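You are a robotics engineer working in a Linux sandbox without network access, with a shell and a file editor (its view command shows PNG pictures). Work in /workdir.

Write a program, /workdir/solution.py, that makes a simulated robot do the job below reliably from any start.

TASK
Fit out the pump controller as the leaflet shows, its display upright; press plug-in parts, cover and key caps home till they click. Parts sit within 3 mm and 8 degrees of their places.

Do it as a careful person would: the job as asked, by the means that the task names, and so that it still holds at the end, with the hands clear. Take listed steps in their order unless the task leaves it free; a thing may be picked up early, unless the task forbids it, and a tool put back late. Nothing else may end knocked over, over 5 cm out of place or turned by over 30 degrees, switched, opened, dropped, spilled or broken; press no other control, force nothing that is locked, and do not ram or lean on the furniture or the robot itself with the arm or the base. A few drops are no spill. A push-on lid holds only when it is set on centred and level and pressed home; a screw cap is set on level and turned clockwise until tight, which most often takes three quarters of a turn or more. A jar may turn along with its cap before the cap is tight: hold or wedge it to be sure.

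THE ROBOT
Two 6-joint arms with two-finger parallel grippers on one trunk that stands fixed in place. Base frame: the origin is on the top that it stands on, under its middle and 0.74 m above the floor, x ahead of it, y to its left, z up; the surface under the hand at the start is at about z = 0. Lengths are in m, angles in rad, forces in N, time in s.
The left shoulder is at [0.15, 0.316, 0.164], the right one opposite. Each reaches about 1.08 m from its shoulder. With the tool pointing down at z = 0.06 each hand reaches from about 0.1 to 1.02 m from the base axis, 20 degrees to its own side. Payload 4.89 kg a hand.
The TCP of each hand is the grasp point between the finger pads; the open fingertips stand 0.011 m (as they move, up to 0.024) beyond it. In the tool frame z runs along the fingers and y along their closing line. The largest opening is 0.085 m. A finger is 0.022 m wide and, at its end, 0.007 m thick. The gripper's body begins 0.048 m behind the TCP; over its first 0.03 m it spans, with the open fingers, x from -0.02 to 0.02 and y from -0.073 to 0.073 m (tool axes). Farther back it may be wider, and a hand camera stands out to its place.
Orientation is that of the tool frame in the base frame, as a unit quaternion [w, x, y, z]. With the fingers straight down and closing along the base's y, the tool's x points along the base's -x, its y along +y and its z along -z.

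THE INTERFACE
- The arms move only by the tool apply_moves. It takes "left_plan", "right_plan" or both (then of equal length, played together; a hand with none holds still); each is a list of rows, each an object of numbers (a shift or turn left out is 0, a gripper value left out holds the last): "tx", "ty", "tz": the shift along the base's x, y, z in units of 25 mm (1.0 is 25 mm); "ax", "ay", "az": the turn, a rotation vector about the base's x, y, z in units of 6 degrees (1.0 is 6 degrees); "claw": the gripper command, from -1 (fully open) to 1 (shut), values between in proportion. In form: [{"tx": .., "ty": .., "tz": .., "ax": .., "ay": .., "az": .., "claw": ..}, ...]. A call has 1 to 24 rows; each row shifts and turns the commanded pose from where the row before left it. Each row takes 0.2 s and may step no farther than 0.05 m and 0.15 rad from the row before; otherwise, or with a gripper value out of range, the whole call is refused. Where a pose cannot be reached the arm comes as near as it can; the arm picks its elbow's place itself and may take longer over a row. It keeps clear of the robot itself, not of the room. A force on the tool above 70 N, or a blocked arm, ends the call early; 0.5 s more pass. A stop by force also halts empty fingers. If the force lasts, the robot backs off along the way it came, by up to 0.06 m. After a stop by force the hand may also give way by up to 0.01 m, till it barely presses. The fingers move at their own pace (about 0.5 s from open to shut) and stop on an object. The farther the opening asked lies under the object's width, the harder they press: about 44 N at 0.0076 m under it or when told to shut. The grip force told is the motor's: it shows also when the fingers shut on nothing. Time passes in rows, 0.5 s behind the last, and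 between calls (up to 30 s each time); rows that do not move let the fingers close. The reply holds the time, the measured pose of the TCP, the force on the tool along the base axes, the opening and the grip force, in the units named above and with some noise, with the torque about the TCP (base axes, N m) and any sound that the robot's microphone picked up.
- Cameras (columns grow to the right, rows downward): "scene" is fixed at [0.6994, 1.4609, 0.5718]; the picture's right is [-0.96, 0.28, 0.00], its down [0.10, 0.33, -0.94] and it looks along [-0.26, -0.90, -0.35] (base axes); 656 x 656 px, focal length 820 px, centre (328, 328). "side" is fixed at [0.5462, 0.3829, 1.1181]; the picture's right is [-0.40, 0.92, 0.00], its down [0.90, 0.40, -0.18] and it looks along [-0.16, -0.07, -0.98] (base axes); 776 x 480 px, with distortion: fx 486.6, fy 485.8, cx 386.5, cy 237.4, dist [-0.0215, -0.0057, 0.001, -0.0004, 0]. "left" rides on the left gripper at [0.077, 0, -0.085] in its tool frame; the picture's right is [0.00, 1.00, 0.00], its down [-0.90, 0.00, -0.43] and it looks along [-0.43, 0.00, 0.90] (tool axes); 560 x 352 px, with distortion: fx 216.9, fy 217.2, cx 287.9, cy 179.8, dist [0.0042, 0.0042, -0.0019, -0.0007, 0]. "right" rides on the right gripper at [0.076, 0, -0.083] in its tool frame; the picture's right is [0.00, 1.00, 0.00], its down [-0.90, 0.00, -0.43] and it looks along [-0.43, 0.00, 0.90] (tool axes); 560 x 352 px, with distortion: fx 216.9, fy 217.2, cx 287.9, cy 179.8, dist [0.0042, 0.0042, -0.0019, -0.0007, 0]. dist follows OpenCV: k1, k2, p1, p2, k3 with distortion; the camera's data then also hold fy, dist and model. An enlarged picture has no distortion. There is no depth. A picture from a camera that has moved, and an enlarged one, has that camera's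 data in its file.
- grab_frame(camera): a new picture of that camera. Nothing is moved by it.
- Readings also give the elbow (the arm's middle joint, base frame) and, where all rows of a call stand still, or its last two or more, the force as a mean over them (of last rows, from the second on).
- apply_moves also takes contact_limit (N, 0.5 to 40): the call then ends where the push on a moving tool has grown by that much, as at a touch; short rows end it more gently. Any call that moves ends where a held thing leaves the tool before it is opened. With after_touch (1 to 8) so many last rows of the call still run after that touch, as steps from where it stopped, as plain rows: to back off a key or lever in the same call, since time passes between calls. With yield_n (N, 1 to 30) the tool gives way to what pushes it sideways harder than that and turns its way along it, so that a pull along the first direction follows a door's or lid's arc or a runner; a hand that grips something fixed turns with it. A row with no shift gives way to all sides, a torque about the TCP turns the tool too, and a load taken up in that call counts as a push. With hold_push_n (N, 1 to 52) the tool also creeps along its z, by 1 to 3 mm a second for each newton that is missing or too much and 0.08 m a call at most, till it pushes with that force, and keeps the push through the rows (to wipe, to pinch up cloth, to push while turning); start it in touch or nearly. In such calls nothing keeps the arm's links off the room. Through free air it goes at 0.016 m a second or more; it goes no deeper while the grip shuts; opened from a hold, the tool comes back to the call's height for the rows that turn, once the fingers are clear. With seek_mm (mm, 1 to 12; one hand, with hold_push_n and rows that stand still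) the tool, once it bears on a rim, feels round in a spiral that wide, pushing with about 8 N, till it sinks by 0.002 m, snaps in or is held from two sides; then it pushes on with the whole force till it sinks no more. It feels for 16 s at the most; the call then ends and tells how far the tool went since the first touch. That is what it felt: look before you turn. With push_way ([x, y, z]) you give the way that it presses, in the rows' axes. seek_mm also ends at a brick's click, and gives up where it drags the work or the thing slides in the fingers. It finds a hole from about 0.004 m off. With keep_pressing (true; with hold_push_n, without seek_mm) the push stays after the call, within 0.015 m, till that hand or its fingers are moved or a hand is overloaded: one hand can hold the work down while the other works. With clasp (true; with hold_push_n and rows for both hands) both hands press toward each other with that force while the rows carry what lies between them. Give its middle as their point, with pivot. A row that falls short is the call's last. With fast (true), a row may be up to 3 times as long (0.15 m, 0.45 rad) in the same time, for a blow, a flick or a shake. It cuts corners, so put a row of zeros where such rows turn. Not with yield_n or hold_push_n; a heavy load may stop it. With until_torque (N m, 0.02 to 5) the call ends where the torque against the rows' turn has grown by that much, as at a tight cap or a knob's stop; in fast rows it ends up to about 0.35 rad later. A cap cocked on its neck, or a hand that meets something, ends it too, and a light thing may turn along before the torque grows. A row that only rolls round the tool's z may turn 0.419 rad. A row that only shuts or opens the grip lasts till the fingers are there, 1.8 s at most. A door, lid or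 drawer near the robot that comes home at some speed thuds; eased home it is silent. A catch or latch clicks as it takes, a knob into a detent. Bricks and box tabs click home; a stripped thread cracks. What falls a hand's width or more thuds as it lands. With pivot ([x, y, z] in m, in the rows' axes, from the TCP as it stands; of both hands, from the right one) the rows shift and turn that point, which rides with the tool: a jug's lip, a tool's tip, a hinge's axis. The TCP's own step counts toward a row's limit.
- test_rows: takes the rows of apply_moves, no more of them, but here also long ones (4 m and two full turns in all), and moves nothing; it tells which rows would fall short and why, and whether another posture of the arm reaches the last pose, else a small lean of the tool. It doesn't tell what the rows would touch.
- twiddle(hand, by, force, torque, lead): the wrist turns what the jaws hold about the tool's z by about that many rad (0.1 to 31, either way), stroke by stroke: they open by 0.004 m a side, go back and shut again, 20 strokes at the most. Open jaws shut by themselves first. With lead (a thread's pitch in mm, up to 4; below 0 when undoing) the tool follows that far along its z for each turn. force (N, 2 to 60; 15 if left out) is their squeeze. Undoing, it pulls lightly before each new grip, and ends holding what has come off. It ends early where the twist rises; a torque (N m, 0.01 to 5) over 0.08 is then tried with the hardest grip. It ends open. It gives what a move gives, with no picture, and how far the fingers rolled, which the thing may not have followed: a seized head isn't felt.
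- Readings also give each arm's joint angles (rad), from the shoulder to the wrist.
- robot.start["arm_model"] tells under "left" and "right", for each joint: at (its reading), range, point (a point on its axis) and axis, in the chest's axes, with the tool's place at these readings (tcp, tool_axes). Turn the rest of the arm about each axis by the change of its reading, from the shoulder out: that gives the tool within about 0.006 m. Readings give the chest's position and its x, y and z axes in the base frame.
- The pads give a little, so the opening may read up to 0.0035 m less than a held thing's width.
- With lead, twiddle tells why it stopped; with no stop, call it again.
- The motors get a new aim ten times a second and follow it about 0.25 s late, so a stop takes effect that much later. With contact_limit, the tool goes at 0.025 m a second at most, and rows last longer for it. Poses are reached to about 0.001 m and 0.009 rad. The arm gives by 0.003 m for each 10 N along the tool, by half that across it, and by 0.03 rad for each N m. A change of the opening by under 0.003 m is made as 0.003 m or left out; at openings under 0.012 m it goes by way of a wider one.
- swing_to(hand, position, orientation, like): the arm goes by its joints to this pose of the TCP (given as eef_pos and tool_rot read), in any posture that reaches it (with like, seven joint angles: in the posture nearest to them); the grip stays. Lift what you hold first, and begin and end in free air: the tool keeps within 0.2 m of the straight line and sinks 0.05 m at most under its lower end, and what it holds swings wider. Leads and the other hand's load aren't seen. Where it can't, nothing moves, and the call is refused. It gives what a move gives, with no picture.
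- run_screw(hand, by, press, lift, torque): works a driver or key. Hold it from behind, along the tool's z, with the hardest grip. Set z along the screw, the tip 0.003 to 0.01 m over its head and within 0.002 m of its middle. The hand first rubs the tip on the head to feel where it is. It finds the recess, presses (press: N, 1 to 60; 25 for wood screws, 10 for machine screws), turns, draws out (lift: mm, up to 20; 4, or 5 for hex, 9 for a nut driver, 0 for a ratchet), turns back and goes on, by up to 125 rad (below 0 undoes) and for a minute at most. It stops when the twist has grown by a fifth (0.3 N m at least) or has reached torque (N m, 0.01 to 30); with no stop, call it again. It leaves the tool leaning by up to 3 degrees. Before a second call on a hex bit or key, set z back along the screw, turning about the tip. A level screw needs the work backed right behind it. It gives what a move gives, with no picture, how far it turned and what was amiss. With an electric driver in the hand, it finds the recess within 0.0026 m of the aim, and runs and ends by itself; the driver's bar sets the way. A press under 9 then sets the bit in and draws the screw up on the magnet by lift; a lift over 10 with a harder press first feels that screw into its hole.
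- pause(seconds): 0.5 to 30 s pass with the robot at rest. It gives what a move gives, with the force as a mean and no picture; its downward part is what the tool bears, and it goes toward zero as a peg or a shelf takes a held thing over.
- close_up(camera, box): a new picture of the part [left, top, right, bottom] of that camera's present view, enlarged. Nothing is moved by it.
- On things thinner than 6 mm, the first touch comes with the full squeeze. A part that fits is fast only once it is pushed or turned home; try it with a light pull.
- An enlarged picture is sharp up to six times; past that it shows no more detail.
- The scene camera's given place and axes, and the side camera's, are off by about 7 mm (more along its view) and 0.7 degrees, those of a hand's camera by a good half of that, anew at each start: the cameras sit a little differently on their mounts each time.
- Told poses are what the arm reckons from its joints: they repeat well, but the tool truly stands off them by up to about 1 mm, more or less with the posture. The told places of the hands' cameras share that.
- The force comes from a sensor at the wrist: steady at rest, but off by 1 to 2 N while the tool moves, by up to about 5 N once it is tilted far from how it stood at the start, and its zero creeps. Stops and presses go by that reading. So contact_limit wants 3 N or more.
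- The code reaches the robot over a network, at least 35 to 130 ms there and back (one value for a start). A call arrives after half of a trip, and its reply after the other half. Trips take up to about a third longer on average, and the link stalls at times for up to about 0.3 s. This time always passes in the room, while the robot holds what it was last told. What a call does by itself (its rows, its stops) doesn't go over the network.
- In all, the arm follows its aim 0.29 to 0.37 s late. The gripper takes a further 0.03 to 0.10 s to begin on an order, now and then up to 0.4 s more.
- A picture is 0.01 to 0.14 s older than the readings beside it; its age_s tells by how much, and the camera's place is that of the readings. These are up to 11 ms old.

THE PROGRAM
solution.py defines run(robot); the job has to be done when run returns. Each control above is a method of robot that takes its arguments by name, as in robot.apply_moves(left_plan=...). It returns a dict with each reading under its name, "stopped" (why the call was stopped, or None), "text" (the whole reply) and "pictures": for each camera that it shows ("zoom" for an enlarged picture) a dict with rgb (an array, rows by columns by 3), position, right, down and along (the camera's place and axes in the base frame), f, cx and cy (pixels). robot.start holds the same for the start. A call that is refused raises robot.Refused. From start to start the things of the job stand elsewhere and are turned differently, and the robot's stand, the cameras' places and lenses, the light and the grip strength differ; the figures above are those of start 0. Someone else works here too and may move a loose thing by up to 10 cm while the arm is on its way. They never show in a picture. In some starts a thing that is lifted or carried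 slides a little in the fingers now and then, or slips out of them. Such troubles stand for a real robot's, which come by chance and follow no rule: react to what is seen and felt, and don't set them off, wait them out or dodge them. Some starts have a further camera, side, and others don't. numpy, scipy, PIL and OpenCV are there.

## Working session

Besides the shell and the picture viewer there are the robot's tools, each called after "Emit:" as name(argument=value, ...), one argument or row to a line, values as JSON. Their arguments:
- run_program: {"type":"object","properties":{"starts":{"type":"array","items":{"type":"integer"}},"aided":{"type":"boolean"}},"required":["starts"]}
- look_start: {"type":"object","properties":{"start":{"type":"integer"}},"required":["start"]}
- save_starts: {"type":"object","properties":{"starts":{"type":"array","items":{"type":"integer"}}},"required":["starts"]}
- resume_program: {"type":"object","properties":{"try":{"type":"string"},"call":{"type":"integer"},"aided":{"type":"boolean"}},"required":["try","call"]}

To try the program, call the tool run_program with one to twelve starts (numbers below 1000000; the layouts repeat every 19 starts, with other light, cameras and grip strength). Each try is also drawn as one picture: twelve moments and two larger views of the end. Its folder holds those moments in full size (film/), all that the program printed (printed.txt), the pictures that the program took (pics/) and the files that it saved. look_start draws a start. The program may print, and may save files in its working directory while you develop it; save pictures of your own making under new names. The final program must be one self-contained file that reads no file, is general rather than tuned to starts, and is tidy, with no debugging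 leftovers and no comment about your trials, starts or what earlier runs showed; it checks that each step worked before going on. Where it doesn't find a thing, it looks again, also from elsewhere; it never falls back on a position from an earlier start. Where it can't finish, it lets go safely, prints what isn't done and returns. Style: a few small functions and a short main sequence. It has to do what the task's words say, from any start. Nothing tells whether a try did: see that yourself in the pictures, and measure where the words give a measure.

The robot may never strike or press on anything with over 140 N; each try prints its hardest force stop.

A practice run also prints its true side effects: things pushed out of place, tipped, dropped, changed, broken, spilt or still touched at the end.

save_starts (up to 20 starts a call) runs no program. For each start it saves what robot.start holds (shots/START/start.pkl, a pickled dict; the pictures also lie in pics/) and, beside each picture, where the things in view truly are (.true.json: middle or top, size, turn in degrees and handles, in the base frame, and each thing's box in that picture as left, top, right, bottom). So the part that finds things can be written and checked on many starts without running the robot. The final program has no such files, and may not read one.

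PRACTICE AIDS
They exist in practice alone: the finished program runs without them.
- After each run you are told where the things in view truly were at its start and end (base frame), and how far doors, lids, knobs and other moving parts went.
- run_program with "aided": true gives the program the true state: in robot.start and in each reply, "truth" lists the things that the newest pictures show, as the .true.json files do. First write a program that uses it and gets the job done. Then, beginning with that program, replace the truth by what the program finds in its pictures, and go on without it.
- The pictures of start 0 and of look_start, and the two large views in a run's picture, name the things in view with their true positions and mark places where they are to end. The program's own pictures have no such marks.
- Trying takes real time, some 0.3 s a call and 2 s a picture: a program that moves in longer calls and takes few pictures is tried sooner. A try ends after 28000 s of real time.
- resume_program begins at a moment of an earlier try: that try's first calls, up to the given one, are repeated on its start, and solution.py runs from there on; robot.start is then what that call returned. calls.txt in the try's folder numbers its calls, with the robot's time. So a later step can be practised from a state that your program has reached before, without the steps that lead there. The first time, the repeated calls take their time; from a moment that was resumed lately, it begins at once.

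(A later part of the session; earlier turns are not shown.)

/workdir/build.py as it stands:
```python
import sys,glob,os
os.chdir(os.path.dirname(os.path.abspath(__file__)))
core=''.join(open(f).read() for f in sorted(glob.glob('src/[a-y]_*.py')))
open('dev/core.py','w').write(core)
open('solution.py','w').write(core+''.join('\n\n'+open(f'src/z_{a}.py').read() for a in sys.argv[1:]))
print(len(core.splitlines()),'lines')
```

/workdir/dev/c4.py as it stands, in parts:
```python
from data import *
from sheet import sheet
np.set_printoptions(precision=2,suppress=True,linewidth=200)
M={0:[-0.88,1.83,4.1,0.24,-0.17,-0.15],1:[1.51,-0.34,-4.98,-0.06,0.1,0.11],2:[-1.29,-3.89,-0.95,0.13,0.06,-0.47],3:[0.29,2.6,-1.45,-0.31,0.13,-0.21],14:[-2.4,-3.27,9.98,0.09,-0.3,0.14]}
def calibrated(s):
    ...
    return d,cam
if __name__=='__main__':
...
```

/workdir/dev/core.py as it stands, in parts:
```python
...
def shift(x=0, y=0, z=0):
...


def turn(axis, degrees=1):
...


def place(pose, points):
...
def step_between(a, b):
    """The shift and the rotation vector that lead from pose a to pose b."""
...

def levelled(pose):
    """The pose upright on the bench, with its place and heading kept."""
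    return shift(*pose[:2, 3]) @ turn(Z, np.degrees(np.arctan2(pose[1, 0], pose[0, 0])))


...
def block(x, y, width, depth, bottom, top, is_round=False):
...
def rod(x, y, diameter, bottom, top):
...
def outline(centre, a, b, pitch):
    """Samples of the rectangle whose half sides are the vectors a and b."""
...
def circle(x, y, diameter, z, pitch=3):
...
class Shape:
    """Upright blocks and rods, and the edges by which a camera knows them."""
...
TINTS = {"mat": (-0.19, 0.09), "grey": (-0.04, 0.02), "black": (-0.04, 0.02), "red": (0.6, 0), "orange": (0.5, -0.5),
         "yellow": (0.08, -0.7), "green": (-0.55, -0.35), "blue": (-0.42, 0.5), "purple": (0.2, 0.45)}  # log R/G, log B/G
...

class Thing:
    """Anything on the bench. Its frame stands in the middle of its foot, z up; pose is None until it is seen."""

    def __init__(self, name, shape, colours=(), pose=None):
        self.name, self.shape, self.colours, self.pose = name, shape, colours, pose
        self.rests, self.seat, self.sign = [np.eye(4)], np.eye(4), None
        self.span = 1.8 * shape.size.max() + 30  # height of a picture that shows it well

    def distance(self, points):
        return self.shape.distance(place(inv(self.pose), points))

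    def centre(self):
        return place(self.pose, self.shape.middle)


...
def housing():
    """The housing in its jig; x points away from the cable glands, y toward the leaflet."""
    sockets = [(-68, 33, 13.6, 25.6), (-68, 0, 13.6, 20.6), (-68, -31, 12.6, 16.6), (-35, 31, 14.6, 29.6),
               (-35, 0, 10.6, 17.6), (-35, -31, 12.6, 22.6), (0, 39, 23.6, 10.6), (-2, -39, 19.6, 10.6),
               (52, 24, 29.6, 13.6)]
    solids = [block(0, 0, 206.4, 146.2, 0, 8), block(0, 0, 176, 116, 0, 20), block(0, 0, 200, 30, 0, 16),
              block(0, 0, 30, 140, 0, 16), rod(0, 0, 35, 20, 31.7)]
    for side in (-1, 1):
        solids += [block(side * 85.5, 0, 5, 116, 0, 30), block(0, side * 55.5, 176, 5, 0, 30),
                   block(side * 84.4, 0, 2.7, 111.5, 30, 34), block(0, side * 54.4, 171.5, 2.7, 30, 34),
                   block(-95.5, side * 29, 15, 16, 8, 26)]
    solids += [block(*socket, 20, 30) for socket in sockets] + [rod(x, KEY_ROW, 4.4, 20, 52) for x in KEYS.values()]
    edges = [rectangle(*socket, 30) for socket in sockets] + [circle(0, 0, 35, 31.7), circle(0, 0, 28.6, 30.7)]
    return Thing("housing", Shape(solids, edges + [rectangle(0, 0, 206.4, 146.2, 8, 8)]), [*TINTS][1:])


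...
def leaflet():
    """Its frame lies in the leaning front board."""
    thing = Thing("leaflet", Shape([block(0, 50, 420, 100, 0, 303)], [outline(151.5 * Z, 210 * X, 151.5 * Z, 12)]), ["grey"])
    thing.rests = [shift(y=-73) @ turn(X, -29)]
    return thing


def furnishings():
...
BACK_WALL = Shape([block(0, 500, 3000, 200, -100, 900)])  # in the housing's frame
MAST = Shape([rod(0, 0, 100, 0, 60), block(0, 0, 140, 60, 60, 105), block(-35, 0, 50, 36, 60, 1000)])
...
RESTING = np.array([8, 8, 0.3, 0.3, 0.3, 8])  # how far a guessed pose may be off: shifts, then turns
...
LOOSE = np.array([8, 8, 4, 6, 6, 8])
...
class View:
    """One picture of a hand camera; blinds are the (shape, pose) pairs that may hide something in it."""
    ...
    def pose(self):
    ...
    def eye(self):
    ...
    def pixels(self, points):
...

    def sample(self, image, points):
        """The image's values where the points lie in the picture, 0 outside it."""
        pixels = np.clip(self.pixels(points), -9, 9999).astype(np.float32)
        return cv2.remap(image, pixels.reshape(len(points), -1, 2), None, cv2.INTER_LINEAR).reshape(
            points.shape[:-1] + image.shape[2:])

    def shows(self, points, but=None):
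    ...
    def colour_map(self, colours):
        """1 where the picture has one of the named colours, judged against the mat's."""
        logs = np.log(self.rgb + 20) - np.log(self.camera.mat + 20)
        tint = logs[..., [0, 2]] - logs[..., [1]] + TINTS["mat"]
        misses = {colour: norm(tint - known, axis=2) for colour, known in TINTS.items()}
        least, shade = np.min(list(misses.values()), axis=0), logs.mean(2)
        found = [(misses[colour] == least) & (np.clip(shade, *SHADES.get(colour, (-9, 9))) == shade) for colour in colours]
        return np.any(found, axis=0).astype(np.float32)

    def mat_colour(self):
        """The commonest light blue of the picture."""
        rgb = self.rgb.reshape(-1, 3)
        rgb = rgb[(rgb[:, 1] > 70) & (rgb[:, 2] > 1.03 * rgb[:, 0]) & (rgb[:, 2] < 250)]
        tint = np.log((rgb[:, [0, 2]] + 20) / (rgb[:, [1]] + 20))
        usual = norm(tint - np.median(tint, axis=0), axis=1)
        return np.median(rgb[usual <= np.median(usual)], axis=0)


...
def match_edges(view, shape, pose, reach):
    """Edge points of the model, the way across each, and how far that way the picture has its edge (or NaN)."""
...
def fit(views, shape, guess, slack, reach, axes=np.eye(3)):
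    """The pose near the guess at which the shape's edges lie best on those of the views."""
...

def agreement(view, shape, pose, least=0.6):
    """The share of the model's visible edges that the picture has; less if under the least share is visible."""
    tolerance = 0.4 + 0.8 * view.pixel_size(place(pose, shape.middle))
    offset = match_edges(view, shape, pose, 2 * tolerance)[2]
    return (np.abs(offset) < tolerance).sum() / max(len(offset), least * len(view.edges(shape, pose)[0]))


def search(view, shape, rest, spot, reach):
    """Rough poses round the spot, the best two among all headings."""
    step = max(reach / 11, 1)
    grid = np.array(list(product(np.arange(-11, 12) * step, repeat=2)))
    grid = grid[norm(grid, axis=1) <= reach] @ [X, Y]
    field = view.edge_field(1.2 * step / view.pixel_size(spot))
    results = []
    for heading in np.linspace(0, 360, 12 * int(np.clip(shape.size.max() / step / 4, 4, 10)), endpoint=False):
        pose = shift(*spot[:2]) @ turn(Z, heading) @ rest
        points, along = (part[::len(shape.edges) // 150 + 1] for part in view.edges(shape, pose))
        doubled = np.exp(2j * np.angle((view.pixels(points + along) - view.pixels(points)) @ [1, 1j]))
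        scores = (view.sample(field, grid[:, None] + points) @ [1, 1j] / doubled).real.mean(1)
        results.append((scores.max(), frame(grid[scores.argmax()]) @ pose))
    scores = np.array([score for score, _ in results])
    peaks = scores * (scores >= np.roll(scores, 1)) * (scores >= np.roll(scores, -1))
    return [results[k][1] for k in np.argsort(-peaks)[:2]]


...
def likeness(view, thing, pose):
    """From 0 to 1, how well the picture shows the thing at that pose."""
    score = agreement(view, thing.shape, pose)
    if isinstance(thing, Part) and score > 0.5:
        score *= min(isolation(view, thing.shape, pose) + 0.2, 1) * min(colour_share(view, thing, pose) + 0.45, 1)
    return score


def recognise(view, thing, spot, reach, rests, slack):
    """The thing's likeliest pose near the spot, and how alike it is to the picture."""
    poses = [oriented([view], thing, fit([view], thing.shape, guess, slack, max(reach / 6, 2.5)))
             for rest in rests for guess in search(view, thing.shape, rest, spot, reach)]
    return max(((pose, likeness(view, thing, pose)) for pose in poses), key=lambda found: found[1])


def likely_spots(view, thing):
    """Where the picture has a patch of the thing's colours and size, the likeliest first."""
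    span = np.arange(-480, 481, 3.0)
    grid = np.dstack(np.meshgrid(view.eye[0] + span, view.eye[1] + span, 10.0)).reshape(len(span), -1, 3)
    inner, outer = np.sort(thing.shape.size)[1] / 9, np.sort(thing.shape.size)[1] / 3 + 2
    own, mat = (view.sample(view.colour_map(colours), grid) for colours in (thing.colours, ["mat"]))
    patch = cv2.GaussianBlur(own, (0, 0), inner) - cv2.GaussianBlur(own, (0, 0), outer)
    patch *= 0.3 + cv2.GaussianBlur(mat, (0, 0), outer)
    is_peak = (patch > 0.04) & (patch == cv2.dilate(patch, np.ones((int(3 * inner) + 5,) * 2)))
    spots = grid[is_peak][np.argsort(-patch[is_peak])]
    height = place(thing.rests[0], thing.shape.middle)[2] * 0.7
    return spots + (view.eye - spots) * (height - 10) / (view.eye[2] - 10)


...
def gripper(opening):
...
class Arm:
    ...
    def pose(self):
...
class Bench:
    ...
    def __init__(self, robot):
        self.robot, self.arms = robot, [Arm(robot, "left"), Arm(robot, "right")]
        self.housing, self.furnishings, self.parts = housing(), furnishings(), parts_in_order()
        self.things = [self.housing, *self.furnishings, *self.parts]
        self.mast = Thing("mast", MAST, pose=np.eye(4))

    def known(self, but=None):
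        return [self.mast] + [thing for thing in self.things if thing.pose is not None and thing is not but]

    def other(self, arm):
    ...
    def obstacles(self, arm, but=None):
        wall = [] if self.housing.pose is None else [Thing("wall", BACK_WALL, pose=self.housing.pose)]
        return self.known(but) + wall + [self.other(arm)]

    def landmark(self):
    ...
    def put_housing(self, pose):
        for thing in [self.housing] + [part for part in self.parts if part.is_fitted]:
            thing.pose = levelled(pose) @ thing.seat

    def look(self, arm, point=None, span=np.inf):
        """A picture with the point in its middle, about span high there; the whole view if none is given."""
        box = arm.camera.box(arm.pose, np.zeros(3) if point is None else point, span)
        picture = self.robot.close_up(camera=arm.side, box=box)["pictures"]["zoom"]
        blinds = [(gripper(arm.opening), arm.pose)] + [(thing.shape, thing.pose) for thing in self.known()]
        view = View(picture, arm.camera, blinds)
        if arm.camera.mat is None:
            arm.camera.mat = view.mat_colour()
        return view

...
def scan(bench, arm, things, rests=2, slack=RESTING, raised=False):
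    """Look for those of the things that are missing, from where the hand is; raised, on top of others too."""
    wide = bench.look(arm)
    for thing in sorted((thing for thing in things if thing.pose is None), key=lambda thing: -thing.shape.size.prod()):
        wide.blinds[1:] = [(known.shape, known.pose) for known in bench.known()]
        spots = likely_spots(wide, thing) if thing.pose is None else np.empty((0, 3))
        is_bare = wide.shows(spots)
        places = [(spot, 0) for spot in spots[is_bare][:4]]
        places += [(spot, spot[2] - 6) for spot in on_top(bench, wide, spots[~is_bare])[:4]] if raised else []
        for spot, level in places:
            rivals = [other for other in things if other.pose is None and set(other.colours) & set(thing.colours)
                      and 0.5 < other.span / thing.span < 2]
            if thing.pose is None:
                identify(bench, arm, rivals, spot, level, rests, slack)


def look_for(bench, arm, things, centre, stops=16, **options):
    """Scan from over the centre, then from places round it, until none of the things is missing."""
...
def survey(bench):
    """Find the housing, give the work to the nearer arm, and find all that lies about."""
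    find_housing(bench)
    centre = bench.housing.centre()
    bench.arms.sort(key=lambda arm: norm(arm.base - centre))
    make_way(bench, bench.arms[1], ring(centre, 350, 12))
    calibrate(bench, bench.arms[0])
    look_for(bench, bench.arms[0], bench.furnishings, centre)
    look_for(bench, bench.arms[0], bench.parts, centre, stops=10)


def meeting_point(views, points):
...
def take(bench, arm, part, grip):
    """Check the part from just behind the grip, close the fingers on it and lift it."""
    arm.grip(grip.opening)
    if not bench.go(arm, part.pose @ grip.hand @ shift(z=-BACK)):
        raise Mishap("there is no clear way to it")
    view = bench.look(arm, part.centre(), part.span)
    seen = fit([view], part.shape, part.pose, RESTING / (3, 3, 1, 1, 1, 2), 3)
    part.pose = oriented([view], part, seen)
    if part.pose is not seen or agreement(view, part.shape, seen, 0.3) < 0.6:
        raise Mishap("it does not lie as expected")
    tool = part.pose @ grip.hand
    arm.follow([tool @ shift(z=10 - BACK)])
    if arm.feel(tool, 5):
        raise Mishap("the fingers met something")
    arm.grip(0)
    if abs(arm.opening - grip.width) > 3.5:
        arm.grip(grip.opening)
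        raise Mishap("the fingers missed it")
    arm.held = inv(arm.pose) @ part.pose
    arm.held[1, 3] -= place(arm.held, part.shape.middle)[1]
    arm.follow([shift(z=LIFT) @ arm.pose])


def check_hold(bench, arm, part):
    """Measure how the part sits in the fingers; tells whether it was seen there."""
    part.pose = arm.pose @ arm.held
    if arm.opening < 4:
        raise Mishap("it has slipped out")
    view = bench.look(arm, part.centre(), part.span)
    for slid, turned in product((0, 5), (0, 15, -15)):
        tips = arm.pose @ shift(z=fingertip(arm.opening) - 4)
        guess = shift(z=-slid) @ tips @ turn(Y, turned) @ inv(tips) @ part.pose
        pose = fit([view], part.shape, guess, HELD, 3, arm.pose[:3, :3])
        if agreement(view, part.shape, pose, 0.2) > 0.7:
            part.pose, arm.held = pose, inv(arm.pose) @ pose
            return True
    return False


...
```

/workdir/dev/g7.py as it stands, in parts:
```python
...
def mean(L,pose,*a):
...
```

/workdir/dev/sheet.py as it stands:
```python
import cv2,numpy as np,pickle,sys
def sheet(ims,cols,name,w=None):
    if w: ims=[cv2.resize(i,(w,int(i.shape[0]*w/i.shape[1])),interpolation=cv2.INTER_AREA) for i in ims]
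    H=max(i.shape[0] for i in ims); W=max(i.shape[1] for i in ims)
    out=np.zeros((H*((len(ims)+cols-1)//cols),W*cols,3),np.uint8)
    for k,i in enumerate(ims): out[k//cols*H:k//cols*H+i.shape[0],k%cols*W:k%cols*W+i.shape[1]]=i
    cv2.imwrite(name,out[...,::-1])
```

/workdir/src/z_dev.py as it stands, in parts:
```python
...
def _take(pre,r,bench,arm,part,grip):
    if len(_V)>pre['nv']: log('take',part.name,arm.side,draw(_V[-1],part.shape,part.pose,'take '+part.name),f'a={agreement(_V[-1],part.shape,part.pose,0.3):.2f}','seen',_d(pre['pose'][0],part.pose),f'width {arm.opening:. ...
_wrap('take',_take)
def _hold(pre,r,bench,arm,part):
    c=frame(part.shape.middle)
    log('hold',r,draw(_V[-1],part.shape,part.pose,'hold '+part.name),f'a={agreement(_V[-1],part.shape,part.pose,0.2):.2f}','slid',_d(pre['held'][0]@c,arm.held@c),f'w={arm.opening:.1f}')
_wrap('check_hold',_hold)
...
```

View /workdir/v/a.jpg

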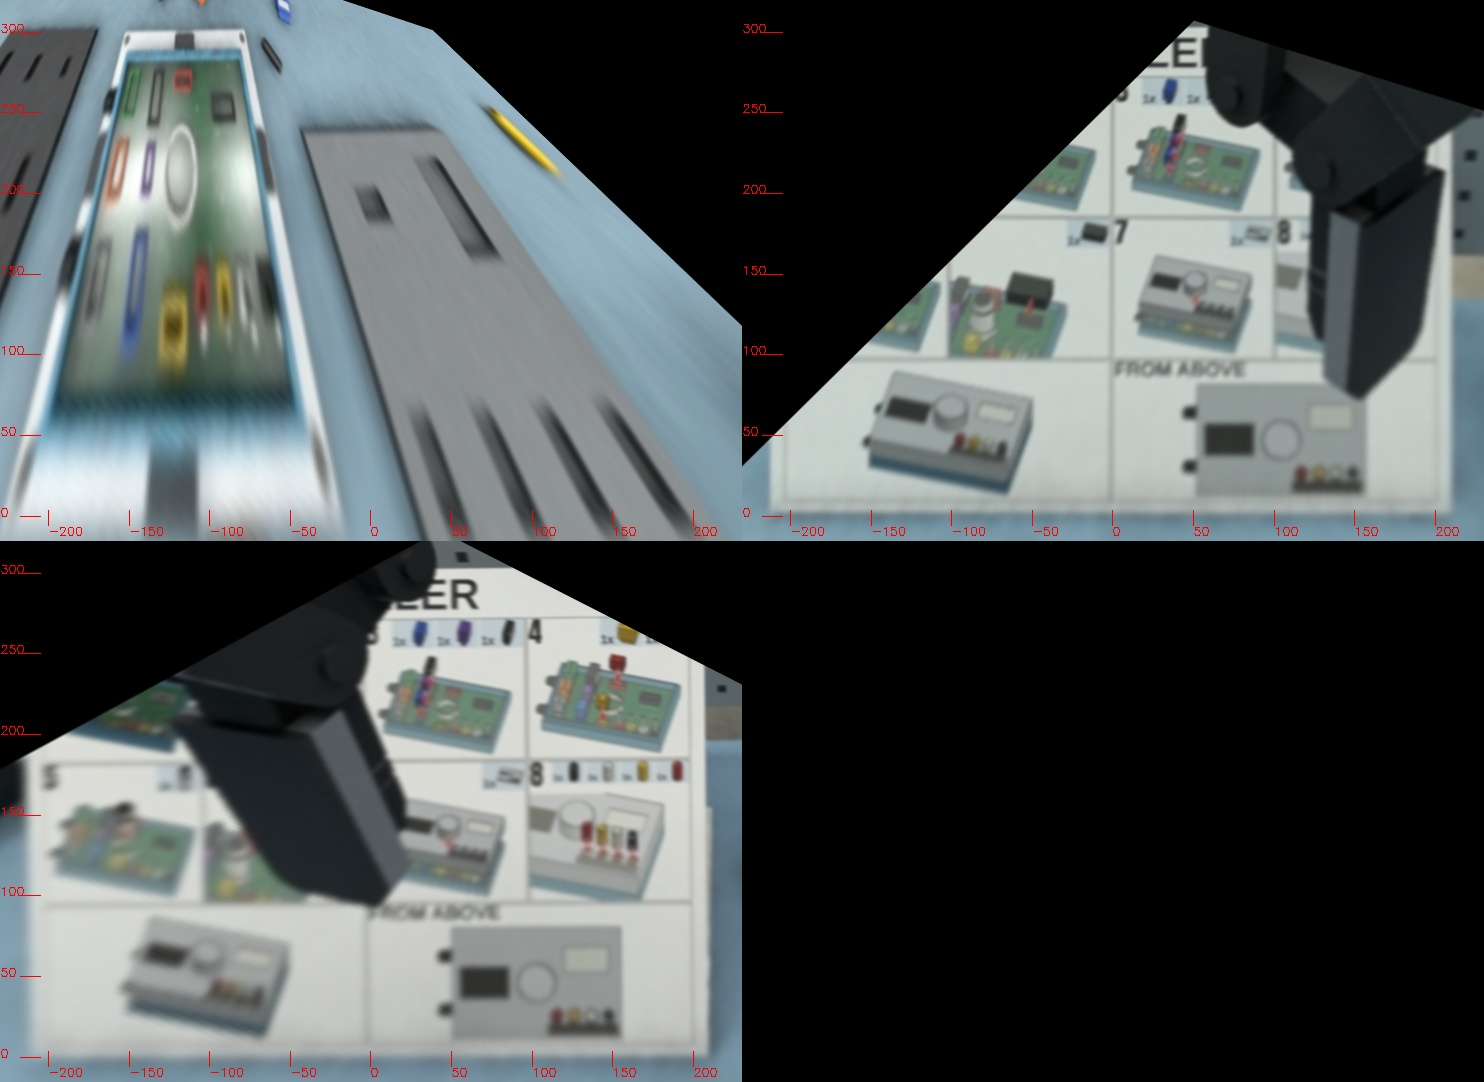

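```bash
cd /workdir && python3 - <<'E'
def sub(p,*pairs):
    s=open(p).read()
    for a,b in pairs:
        assert a in s,(p,a); s=s.replace(a,b)
    open(p,'w').write(s)
open('dev/ed.py','w').write('''def sub(p,*pairs):
    p='/workdir/src/'+p+'.py'; s=open(p).read()
    for a,b in pairs:
        assert a in s,(p,a); s=s.replace(a,b)
    open(p,'w').write(s)
def between(p,a,b,new):
    p='/workdir/src/'+p+'.py'; s=open(p).read(); i=s.index(a); j=s.index(b,i) if b else len(s)
    open(p,'w').write(s[:i]+new+s[j:])
''')
import sys; sys.path.insert(0,'dev')
from ed import *
between('b_things','TINTS = ','class Thing','''TINTS = {"mat": (-0.19, 0.09), "grey": (-0.04, 0.02), "red": (0.6, 0), "orange": (0.5, -0.5), "yellow": (0.08, -0.7),
         "green": (-0.55, -0.35), "blue": (-0.42, 0.5), "purple": (0.2, 0.45)}  # log of red and blue over green


''')
between('b_things','    thing = Thing("leaflet"','    thing.rests','''    panels = [(x, z, 49, 42.7) for x in (-150.6, -50.2, 50.2, 150.6) for z in (140, 228)]
    panels += [(-100.4, 52.5, 99, 42.2), (100.4, 52.5, 99, 42.2), (104, 46.5, 53, 34.5), (0, 151.5, 210, 151.5)]
    edges = [outline(x * X + z * Z, a * X, b * Z, 15) for x, z, a, b in panels]
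    thing = Thing("leaflet", Shape([block(0, 50, 420, 100, 0, 303)], edges), ["grey"])
''')
sub('b_things',("[*TINTS][1:]",'[*TINTS][1:] + ["black"]'),("MAST = ","ARM_BASE = Shape([rod(0, 0, 160, 0, 250)])\nMAST = "))
between('c_vision','        tint = logs[','    def mat_colour','''        tint, shade = logs[..., [0, 2]] - logs[..., [1]] + TINTS["mat"], logs.mean(2)
        nearest = np.argmin([norm(tint - known, axis=2) for known in TINTS.values()], axis=0)
        maps = {colour: nearest == k for k, colour in enumerate(TINTS)}
        maps["black"] = maps["grey"] & (shade < -0.45) | maps["mat"] & (shade < -0.75)
        maps["grey"] &= shade > -0.6
        maps["mat"] &= shade > -0.75
        return np.any([maps[colour] for colour in colours], axis=0).astype(np.float32)

''')
sub('c_vision',("pose, least=0.6)","pose, least=0.3)"),("least * len(view.edges(shape, pose)[0])","least * len(shape.edges)"),("pose) + 0.45, 1)","pose) + 0.6, 1)"),
("    height = place(thing.rests[0], thing.shape.middle)[2] * 0.7\n    return spots + (view.eye - spots) * (height - 10) / (view.eye[2] - 10)\n",
 "    return view.at_height(spots, np.mean([place(rest, thing.shape.middle)[2] for rest in thing.rests[:2]]))\n"),
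("    def sample(self","""    def at_height(self, points, height):
        \"\"\"Where the lines of sight through the points have that height.\"\"\"
        return points + (self.eye - points) * (height - points[:, 2:]) / (self.eye[2] - points[:, 2:])

    def sample(self"""))
sub('f_job',("seen, 0.3)","seen, 0.15)"),("pose, 0.2)","pose, 0.1)"))
sub('z_dev',("pose,0.3)","pose,0.15)"),("pose,0.2)","pose,0.1)"))
sub('e_bench',('''        self.mast = Thing("mast", MAST, pose=np.eye(4))
''','''        self.mast, self.wall = Thing("mast", MAST, pose=np.eye(4)), Thing("wall", BACK_WALL)
'''),("return [self.mast] + [thing for thing in self.things if thing.pose","return [thing for thing in (self.mast, self.wall, *self.things) if thing.pose"),
('''        wall = [] if self.housing.pose is None else [Thing("wall", BACK_WALL, pose=self.housing.pose)]
        return self.known(but) + wall + [self.other(arm)]
''','''        return self.known(but) + [self.other(arm)]

    def blinds(self, arm):
        bases = [(ARM_BASE, shift(*each.base[:2])) for each in self.arms]
        return [(gripper(arm.opening), arm.pose), *bases, *((thing.shape, thing.pose) for thing in self.known())]
'''),("in [self.housing] + [part","in [self.housing, self.wall] + [part"),
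('''        blinds = [(gripper(arm.opening), arm.pose)] + [(thing.shape, thing.pose) for thing in self.known()]
        view = View(picture, arm.camera, blinds)''','''        view = View(picture, arm.camera, self.blinds(arm))'''),
("wide.blinds[1:] = [(known.shape, known.pose) for known in bench.known()]","wide.blinds = bench.blinds(arm)"),
("is_bare = wide.shows(spots)","is_bare = wide.shows(wide.at_height(spots, 3))"),
("    look_for(bench, bench.arms[0], bench.parts, centre, stops=10)\n","    look_for(bench, bench.arms[0], bench.parts, centre, stops=10)\n    look_for(bench, bench.arms[0], bench.parts, centre, stops=4, slack=LOOSE, raised=True)\n"))
E
python3 build.py dev; cat > dev/c17.py <<'E'
from c7 import *
t=leaflet(); H=housing()
for s in M:
    d,cam=calibrated(s); o=[]
    for e in d['D']:
        if e['tag']!='wide': continue
        v=view(e,cam); v.blinds+=[(H.shape,d['housing']),(BACK_WALL,d['housing'])]; spots=likely_spots(v,t)
        for spot in spots[v.shows(spots)][:3]:
            p,a=recognise(v,t,spot,t.span/6,t.rests,RESTING); r=inv(d['housing'])@p
            o.append(f"{a:.2f}"+(f"{r[:2,3].round()}{np.degrees(np.arctan2(r[1,0],r[0,0])):.0f}" if a>0.55 else ''))
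        o.append('|')
    print(s,*o)
E
python3 dev/c17.py
```

```text
1268 lines
0 0.28 0.09 | 0.30 0.29 | 0.33 | 0.05 0.32 |
1 0.30 0.02 | 0.11 | 0.33 | 0.16 |
2 0.30 0.34 | | 0.21 0.28 | 0.24 0.28 0.14 |
3 0.06 0.27 0.31 | 0.18 | 0.22 | 0.30 |
14 0.32 0.04 | 0.39 0.25 | 0.31 | 0.29 |
```

```bash
cd /workdir && cat > dev/c18.py <<'E'
from c7 import *
from sheet import sheet
t=leaflet(); H=housing(); ims=[]
for s in (0,2,14):
    d,cam=calibrated(s); o=[]
    for e in d['D']:
        if e['tag']!='wide': continue
        v=view(e,cam); v.blinds+=[(H.shape,d['housing']),(BACK_WALL,d['housing'])]; spots=likely_spots(v,t); im=e['raw']['rgb'].copy()
        m=v.colour_map(['grey']); im[m>0]=im[m>0]//2+np.array([127,0,127],np.uint8)
        for p,ok in zip(v.pixels(spots),v.shows(spots)): cv2.circle(im,tuple(map(int,p)),6,(0,255,0) if ok else (255,0,0),-1)
        ims.append(im)
sheet(ims,4,'v/a.jpg',375)
E
python3 dev/c18.py
```

```text
(no output)
```

View /workdir/v/a.jpg

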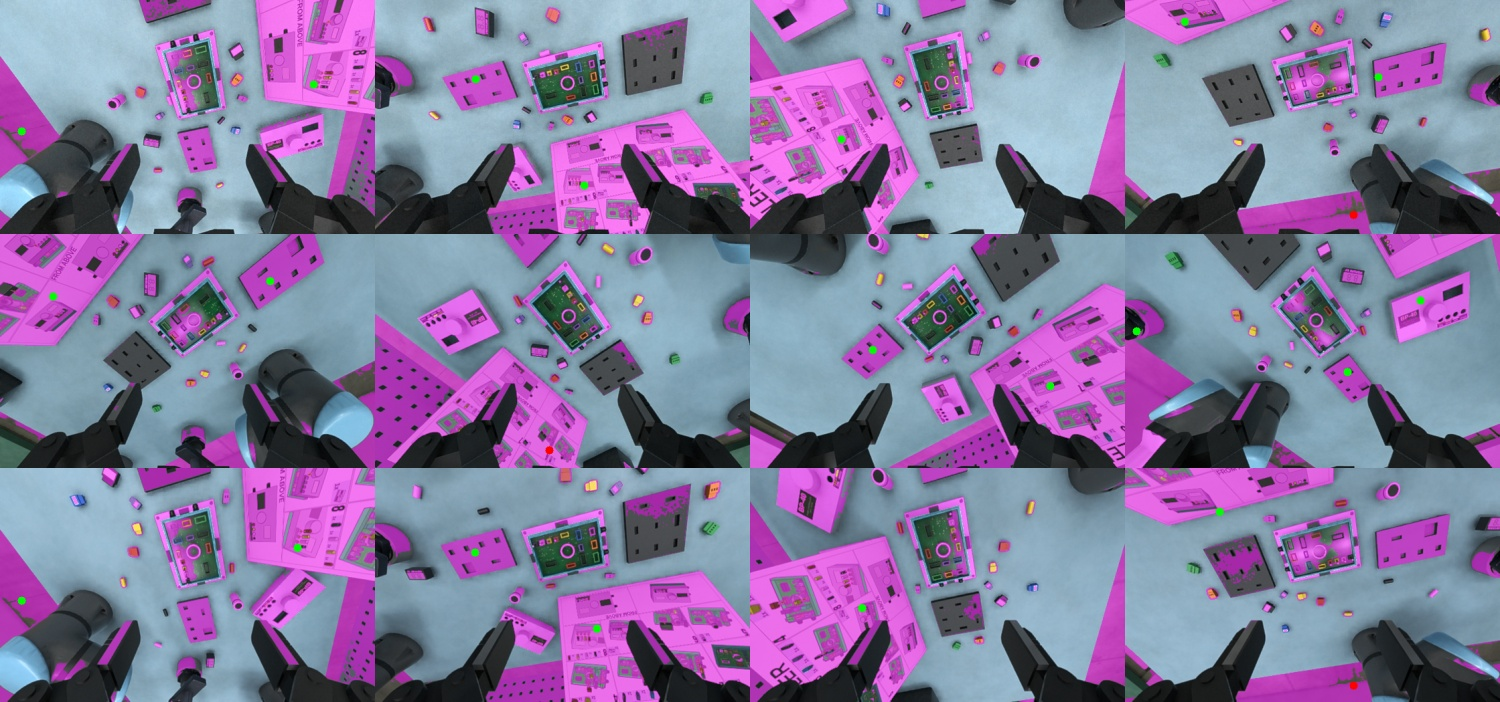

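```bash
cd /workdir && cat > dev/c19.py <<'E'
from c7 import *
t=leaflet(); H=housing()
TR={2:(-160.6,198.5,3.2),14:(-139.5,146.2,-2.2)}
for s in TR:
    d,cam=calibrated(s); true=d['housing']@shift(*TR[s][:2])@turn(Z,TR[s][2])@turn(X,-29); c=place(true,t.shape.middle)
    for e in d['D']:
        if e['tag']!='wide': continue
        v=view(e,cam); v.blinds+=[(H.shape,d['housing']),(BACK_WALL,d['housing'])]; spots=likely_spots(v,t)
        p=fit([v],t.shape,true,RESTING,6); print(s,'true',round(agreement(v,t.shape,p),2),len(match_edges(v,t.shape,p,3)[0]),len(t.shape.edges),'spot off',(spots-c)[:2,:2].round().tolist(),end=' ')
        for spot,reach in ((spots[0],131),(spots[0],200),(c,131),(c+[20,10,0],40)):
            print([(round(norm(step_between(g,true)[0])),round(norm(step_between(g,true)[1]))) for g in search(v,t.shape,t.rests[0],spot,reach)],end=' ')
        print()
E
python3 dev/c19.py
```

```text
2 true 0.86 145 404 spot off [[-105.0, 6.0], [-343.0, -333.0]] [(49, 179), (105, 74)] [(265, 75), (99, 177)] [(91, 100), (42, 81)] [(196, 105), (162, 129)] 
2 true 0.89 184 404 spot off [[-5.0, 134.0]] [(124, 104), (118, 164)] [(125, 99), (145, 177)] [(107, 177), (119, 108)] [(189, 180), (160, 102)] 
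2 true 0.84 224 404 spot off [[-19.0, -44.0], [-372.0, -322.0]] [(146, 147), (168, 170)] [(191, 171), (146, 147)] [(199, 155), (129, 170)] [(196, 156), (245, 162)] 
2 true 0.31 44 404 spot off [[-128.0, -251.0], [-331.0, -303.0]] [(187, 170), (319, 99)] [(245, 165), (363, 99)] [(185, 147), (56, 108)] [(172, 147), (32, 9)] 
14 true 0.85 136 404 spot off [[-160.0, -80.0], [-580.0, 378.0]] [(250, 168), (285, 136)] [(146, 164), (340, 136)] [(145, 172), (64, 112)] [(216, 148), (183, 157)] 
14 true 0.88 277 404 spot off [[-124.0, -33.0], [-450.0, -2.0]] [(174, 128), (152, 160)] [(146, 142), (140, 176)] [(155, 162), (214, 136)] [(170, 160), (168, 178)] 
14 true 0.86 265 404 spot off [[-78.0, -17.0]] [(183, 158), (137, 170)] [(182, 154), (123, 172)] [(162, 162), (140, 179)] [(197, 176), (23, 5)] 
14 true 0.73 120 404 spot off [[-601.0, 381.0], [-87.0, 103.0]] [(549, 27), (514, 44)] [(473, 26), (557, 28)] [(104, 177), (68, 115)] [(151, 83), (127, 92)] 
```

```bash
cd /workdir && python3 - <<'E'
import sys; sys.path.insert(0,'dev')
from ed import *
sub('c_vision',("    results = []\n","    results, stride = [], len(shape.edges) // 200 + 1\n"),("part[::len(shape.edges) // 150 + 1]","part[::stride]"),
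("/ doubled).real.mean(1)\n","/ doubled).real.sum(1)\n        scores /= max(len(points), 0.4 * len(shape.edges) / stride)\n"))
E
python3 build.py dev; python3 dev/c19.py; python3 dev/c17.py
```

```text
1269 lines
2 true 0.86 145 404 spot off [[-105.0, 6.0], [-343.0, -333.0]] [(88, 177), (97, 162)] [(89, 177), (88, 159)] [(3, 1), (81, 155)] [(162, 129), (177, 75)] 
2 true 0.89 184 404 spot off [[-5.0, 134.0]] [(245, 55), (33, 3)] [(185, 123), (6, 3)] [(3, 1), (136, 140)] [(184, 78), (170, 69)] 
2 true 0.84 224 404 spot off [[-19.0, -44.0], [-372.0, -322.0]] [(274, 99), (4, 1)] [(335, 105), (17, 3)] [(271, 99), (3, 1)] [(30, 3), (62, 21)] 
2 true 0.31 44 404 spot off [[-128.0, -251.0], [-331.0, -303.0]] [(309, 87), (372, 69)] [(323, 177), (302, 87)] [(162, 132), (185, 147)] [(172, 147), (32, 9)] 
14 true 0.85 136 404 spot off [[-160.0, -80.0], [-580.0, 378.0]] [(320, 87), (311, 72)] [(323, 88), (287, 158)] [(229, 140), (178, 117)] [(24, 8), (203, 142)] 
14 true 0.88 277 404 spot off [[-124.0, -33.0], [-450.0, -2.0]] [(10, 3), (139, 125)] [(171, 124), (9, 2)] [(214, 136), (230, 128)] [(15, 4), (20, 2)] 
14 true 0.86 265 404 spot off [[-78.0, -17.0]] [(134, 136), (2, 1)] [(182, 154), (14, 2)] [(135, 136), (7, 1)] [(23, 5), (18, 1)] 
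14 true 0.73 120 404 spot off [[-601.0, 381.0], [-87.0, 103.0]] [(485, 175), (499, 153)] [(485, 170), (365, 158)] [(86, 3), (76, 166)] [(15, 4), (151, 83)] 
0 0.38 0.31 | 0.77[-108.  180.]3 0.21 | 0.85[-108.  180.]4 | 0.05 0.32 |
1 0.32 0.22 | 0.22 | 0.81[-49. 204.]1 | 0.25 |
2 0.62[-134.  286.]179 0.34 | | 0.86[-162.  201.]3 0.22 | 0.32 0.33 0.23 |
3 0.35 0.28 0.21 | 0.31 | 0.86[-134.  213.]-1 | 0.30 |
14 0.38 0.24 | 0.64[-144.  144.]-5 0.35 | 0.85[-141.  148.]-3 | 0.31 |
```

```bash
cd /workdir && python3 - <<'E'
import sys; sys.path.insert(0,'dev')
from ed import *
sub('c_vision',("def search(view, shape, rest, spot, reach):","def search(view, thing, rest, spot, reach):"),
("    step = max(reach / 11, 1)\n","    shape, step = thing.shape, max(reach / 11, 1)\n"),
("    for heading in np.linspace(0, 360, 12 * int(np.clip(shape.size.max() / step / 4, 4, 10)), endpoint=False):","    for heading in thing.headings:"),
("among all headings","among its headings"),("search(view, thing.shape, rest","search(view, thing, rest"))
sub('b_things',("  # height of a picture that shows it well\n","  # height of a picture that shows it well\n        self.headings = np.arange(0, 360, 5 if self.span > 200 else 7.5)  # those at which it is looked for\n"))
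sub('e_bench',("    look_for(bench, bench.arms[0], bench.furnishings, centre)\n","    bench.furnishings[0].headings = heading_of(bench.housing.pose) + np.arange(-30, 31, 2.5)  # the leaflet faces the work\n    look_for(bench, bench.arms[0], bench.furnishings, centre)\n"))
sub('a_geometry',("def levelled(pose):","def heading_of(pose):\n    return np.degrees(np.arctan2(pose[1, 0], pose[0, 0]))\n\n\ndef levelled(pose):"),("turn(Z, np.degrees(np.arctan2(pose[1, 0], pose[0, 0])))","turn(Z, heading_of(pose))"))
E
python3 build.py dev; sed -i 's/d,cam=calibrated(s); o=\[\]/d,cam=calibrated(s); o=[]; t.headings=heading_of(d["housing"])+np.arange(-30,31,2.5)/' dev/c17.py; python3 dev/c17.py
```

```text
1275 lines
0 0.38 0.04 | 0.78[-108.  181.]3 0.30 | 0.85[-108.  180.]4 | 0.04 0.28 |
1 0.77[-48. 203.]1 0.06 | 0.30 | 0.81[-49. 204.]1 | 0.29 |
2 0.87[-164.  198.]3 0.33 | | 0.85[-162.  201.]3 0.29 | 0.19 0.39 0.14 |
3 0.05 0.33 0.33 | 0.30 | 0.87[-134.  213.]-1 | 0.26 |
14 0.33 0.05 | 0.64[-144.  144.]-5 0.30 | 0.85[-141.  148.]-3 | 0.28 |
```

Emit:
run_program(
  starts=[0],
)

```text
start 0: the program ran to its end; ended at 1101 s after 882 calls; force stops 0; side effects: none; picture: runs/012_start0/film.png
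truly, at the start (base frame, m): white capacitor middle [0.253, 0.381, 0.028], turned -47.0 degrees; green terminal plug middle [0.769, 0.397, 0.007], turned 135.0 degrees; orange terminal plug middle [0.466, 0.133, 0.007], turned 178.0 degrees; grey terminal plug middle [0.435, 0.084, 0.007], turned -76.0 degrees; black relay middle [0.521, 0.174, 0.007], turned -114.0 degrees; purple flow module middle [0.264, 0.261, 0.006], turned -29.0 degrees; blue relay middle [0.342, 0.036, 0.007], turned 111.0 degrees; red fuse middle [0.299, 0.34, 0.006], turned 97.0 degrees; yellow fuse middle [0.524, 0.54, 0.006], turned -71.0 degrees; display module middle [0.179, 0.245, 0.017], turned 109.0 degrees; controller cover middle [0.413, -0.12, 0.027], turned -37.0 degrees; red key cap middle [0.061, 0.172, 0.006], turned 121.0 degrees; yellow key cap middle [0.118, -0.066, 0.006], turned -21.0 degrees; white key cap middle [0.321, 0.259, 0.006], turned 138.0 degrees; black key cap middle [0.346, 0.095, 0.006], turned 175.0 degrees; controller housing middle [0.412, 0.235, 0.03], turned -135.0 degrees
truly, at the end (base frame, m): white capacitor middle [0.253, 0.381, 0.028], turned -47.0 degrees; green terminal plug middle [0.407, 0.449, 0.007], turned 31.0 degrees; orange terminal plug middle [0.455, 0.278, 0.036], turned -135.0 degrees; grey terminal plug middle [0.433, 0.3, 0.035], turned -135.0 degrees; black relay middle [0.521, 0.174, 0.007], turned -114.0 degrees; purple flow module middle [0.264, 0.261, 0.006], turned -29.0 degrees; blue relay middle [0.342, 0.036, 0.007], turned 111.0 degrees; red fuse middle [0.299, 0.34, 0.006], turned 97.0 degrees; yellow fuse middle [0.524, 0.54, 0.006], turned -71.0 degrees; display module middle [0.179, 0.245, 0.017], turned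 109.0 degrees; controller cover middle [0.413, -0.12, 0.027], turned -37.0 degrees; red key cap middle [0.061, 0.172, 0.006], turned 121.0 degrees; yellow key cap middle [0.118, -0.066, 0.006], turned -21.0 degrees; white key cap middle [0.321, 0.259, 0.006], turned 138.0 degrees; black key cap middle [0.346, 0.095, 0.006], turned 175.0 degrees; black parts holder middle [0.566, 0.389, 0.007], turned -135.0 degrees
grey plug: there is no room to put it down
grey plug: there is no room to put it down
grey plug: there is no room to put it down
orange plug: there is no room to put it down
green plug: it cannot be taken from above
green plug: it cannot be taken from above
green plug: it cannot be taken from above
green plug: it cannot be taken from above
green plug: stopped in row 2 (left hand): the held thing left the tool; the commanded pose is now the measured one
green plug: it cannot be taken from above
green plug: it cannot be taken from above
green plug: it cannot be taken from above
Stopped: the green plug could not be fitted. Not done: green plug, blue relay, flow module, black relay, yellow fuse, red fuse, capacitor, display, cover, black key cap, white key cap, yellow key cap, red key cap.
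end 1101.1 882 66
```

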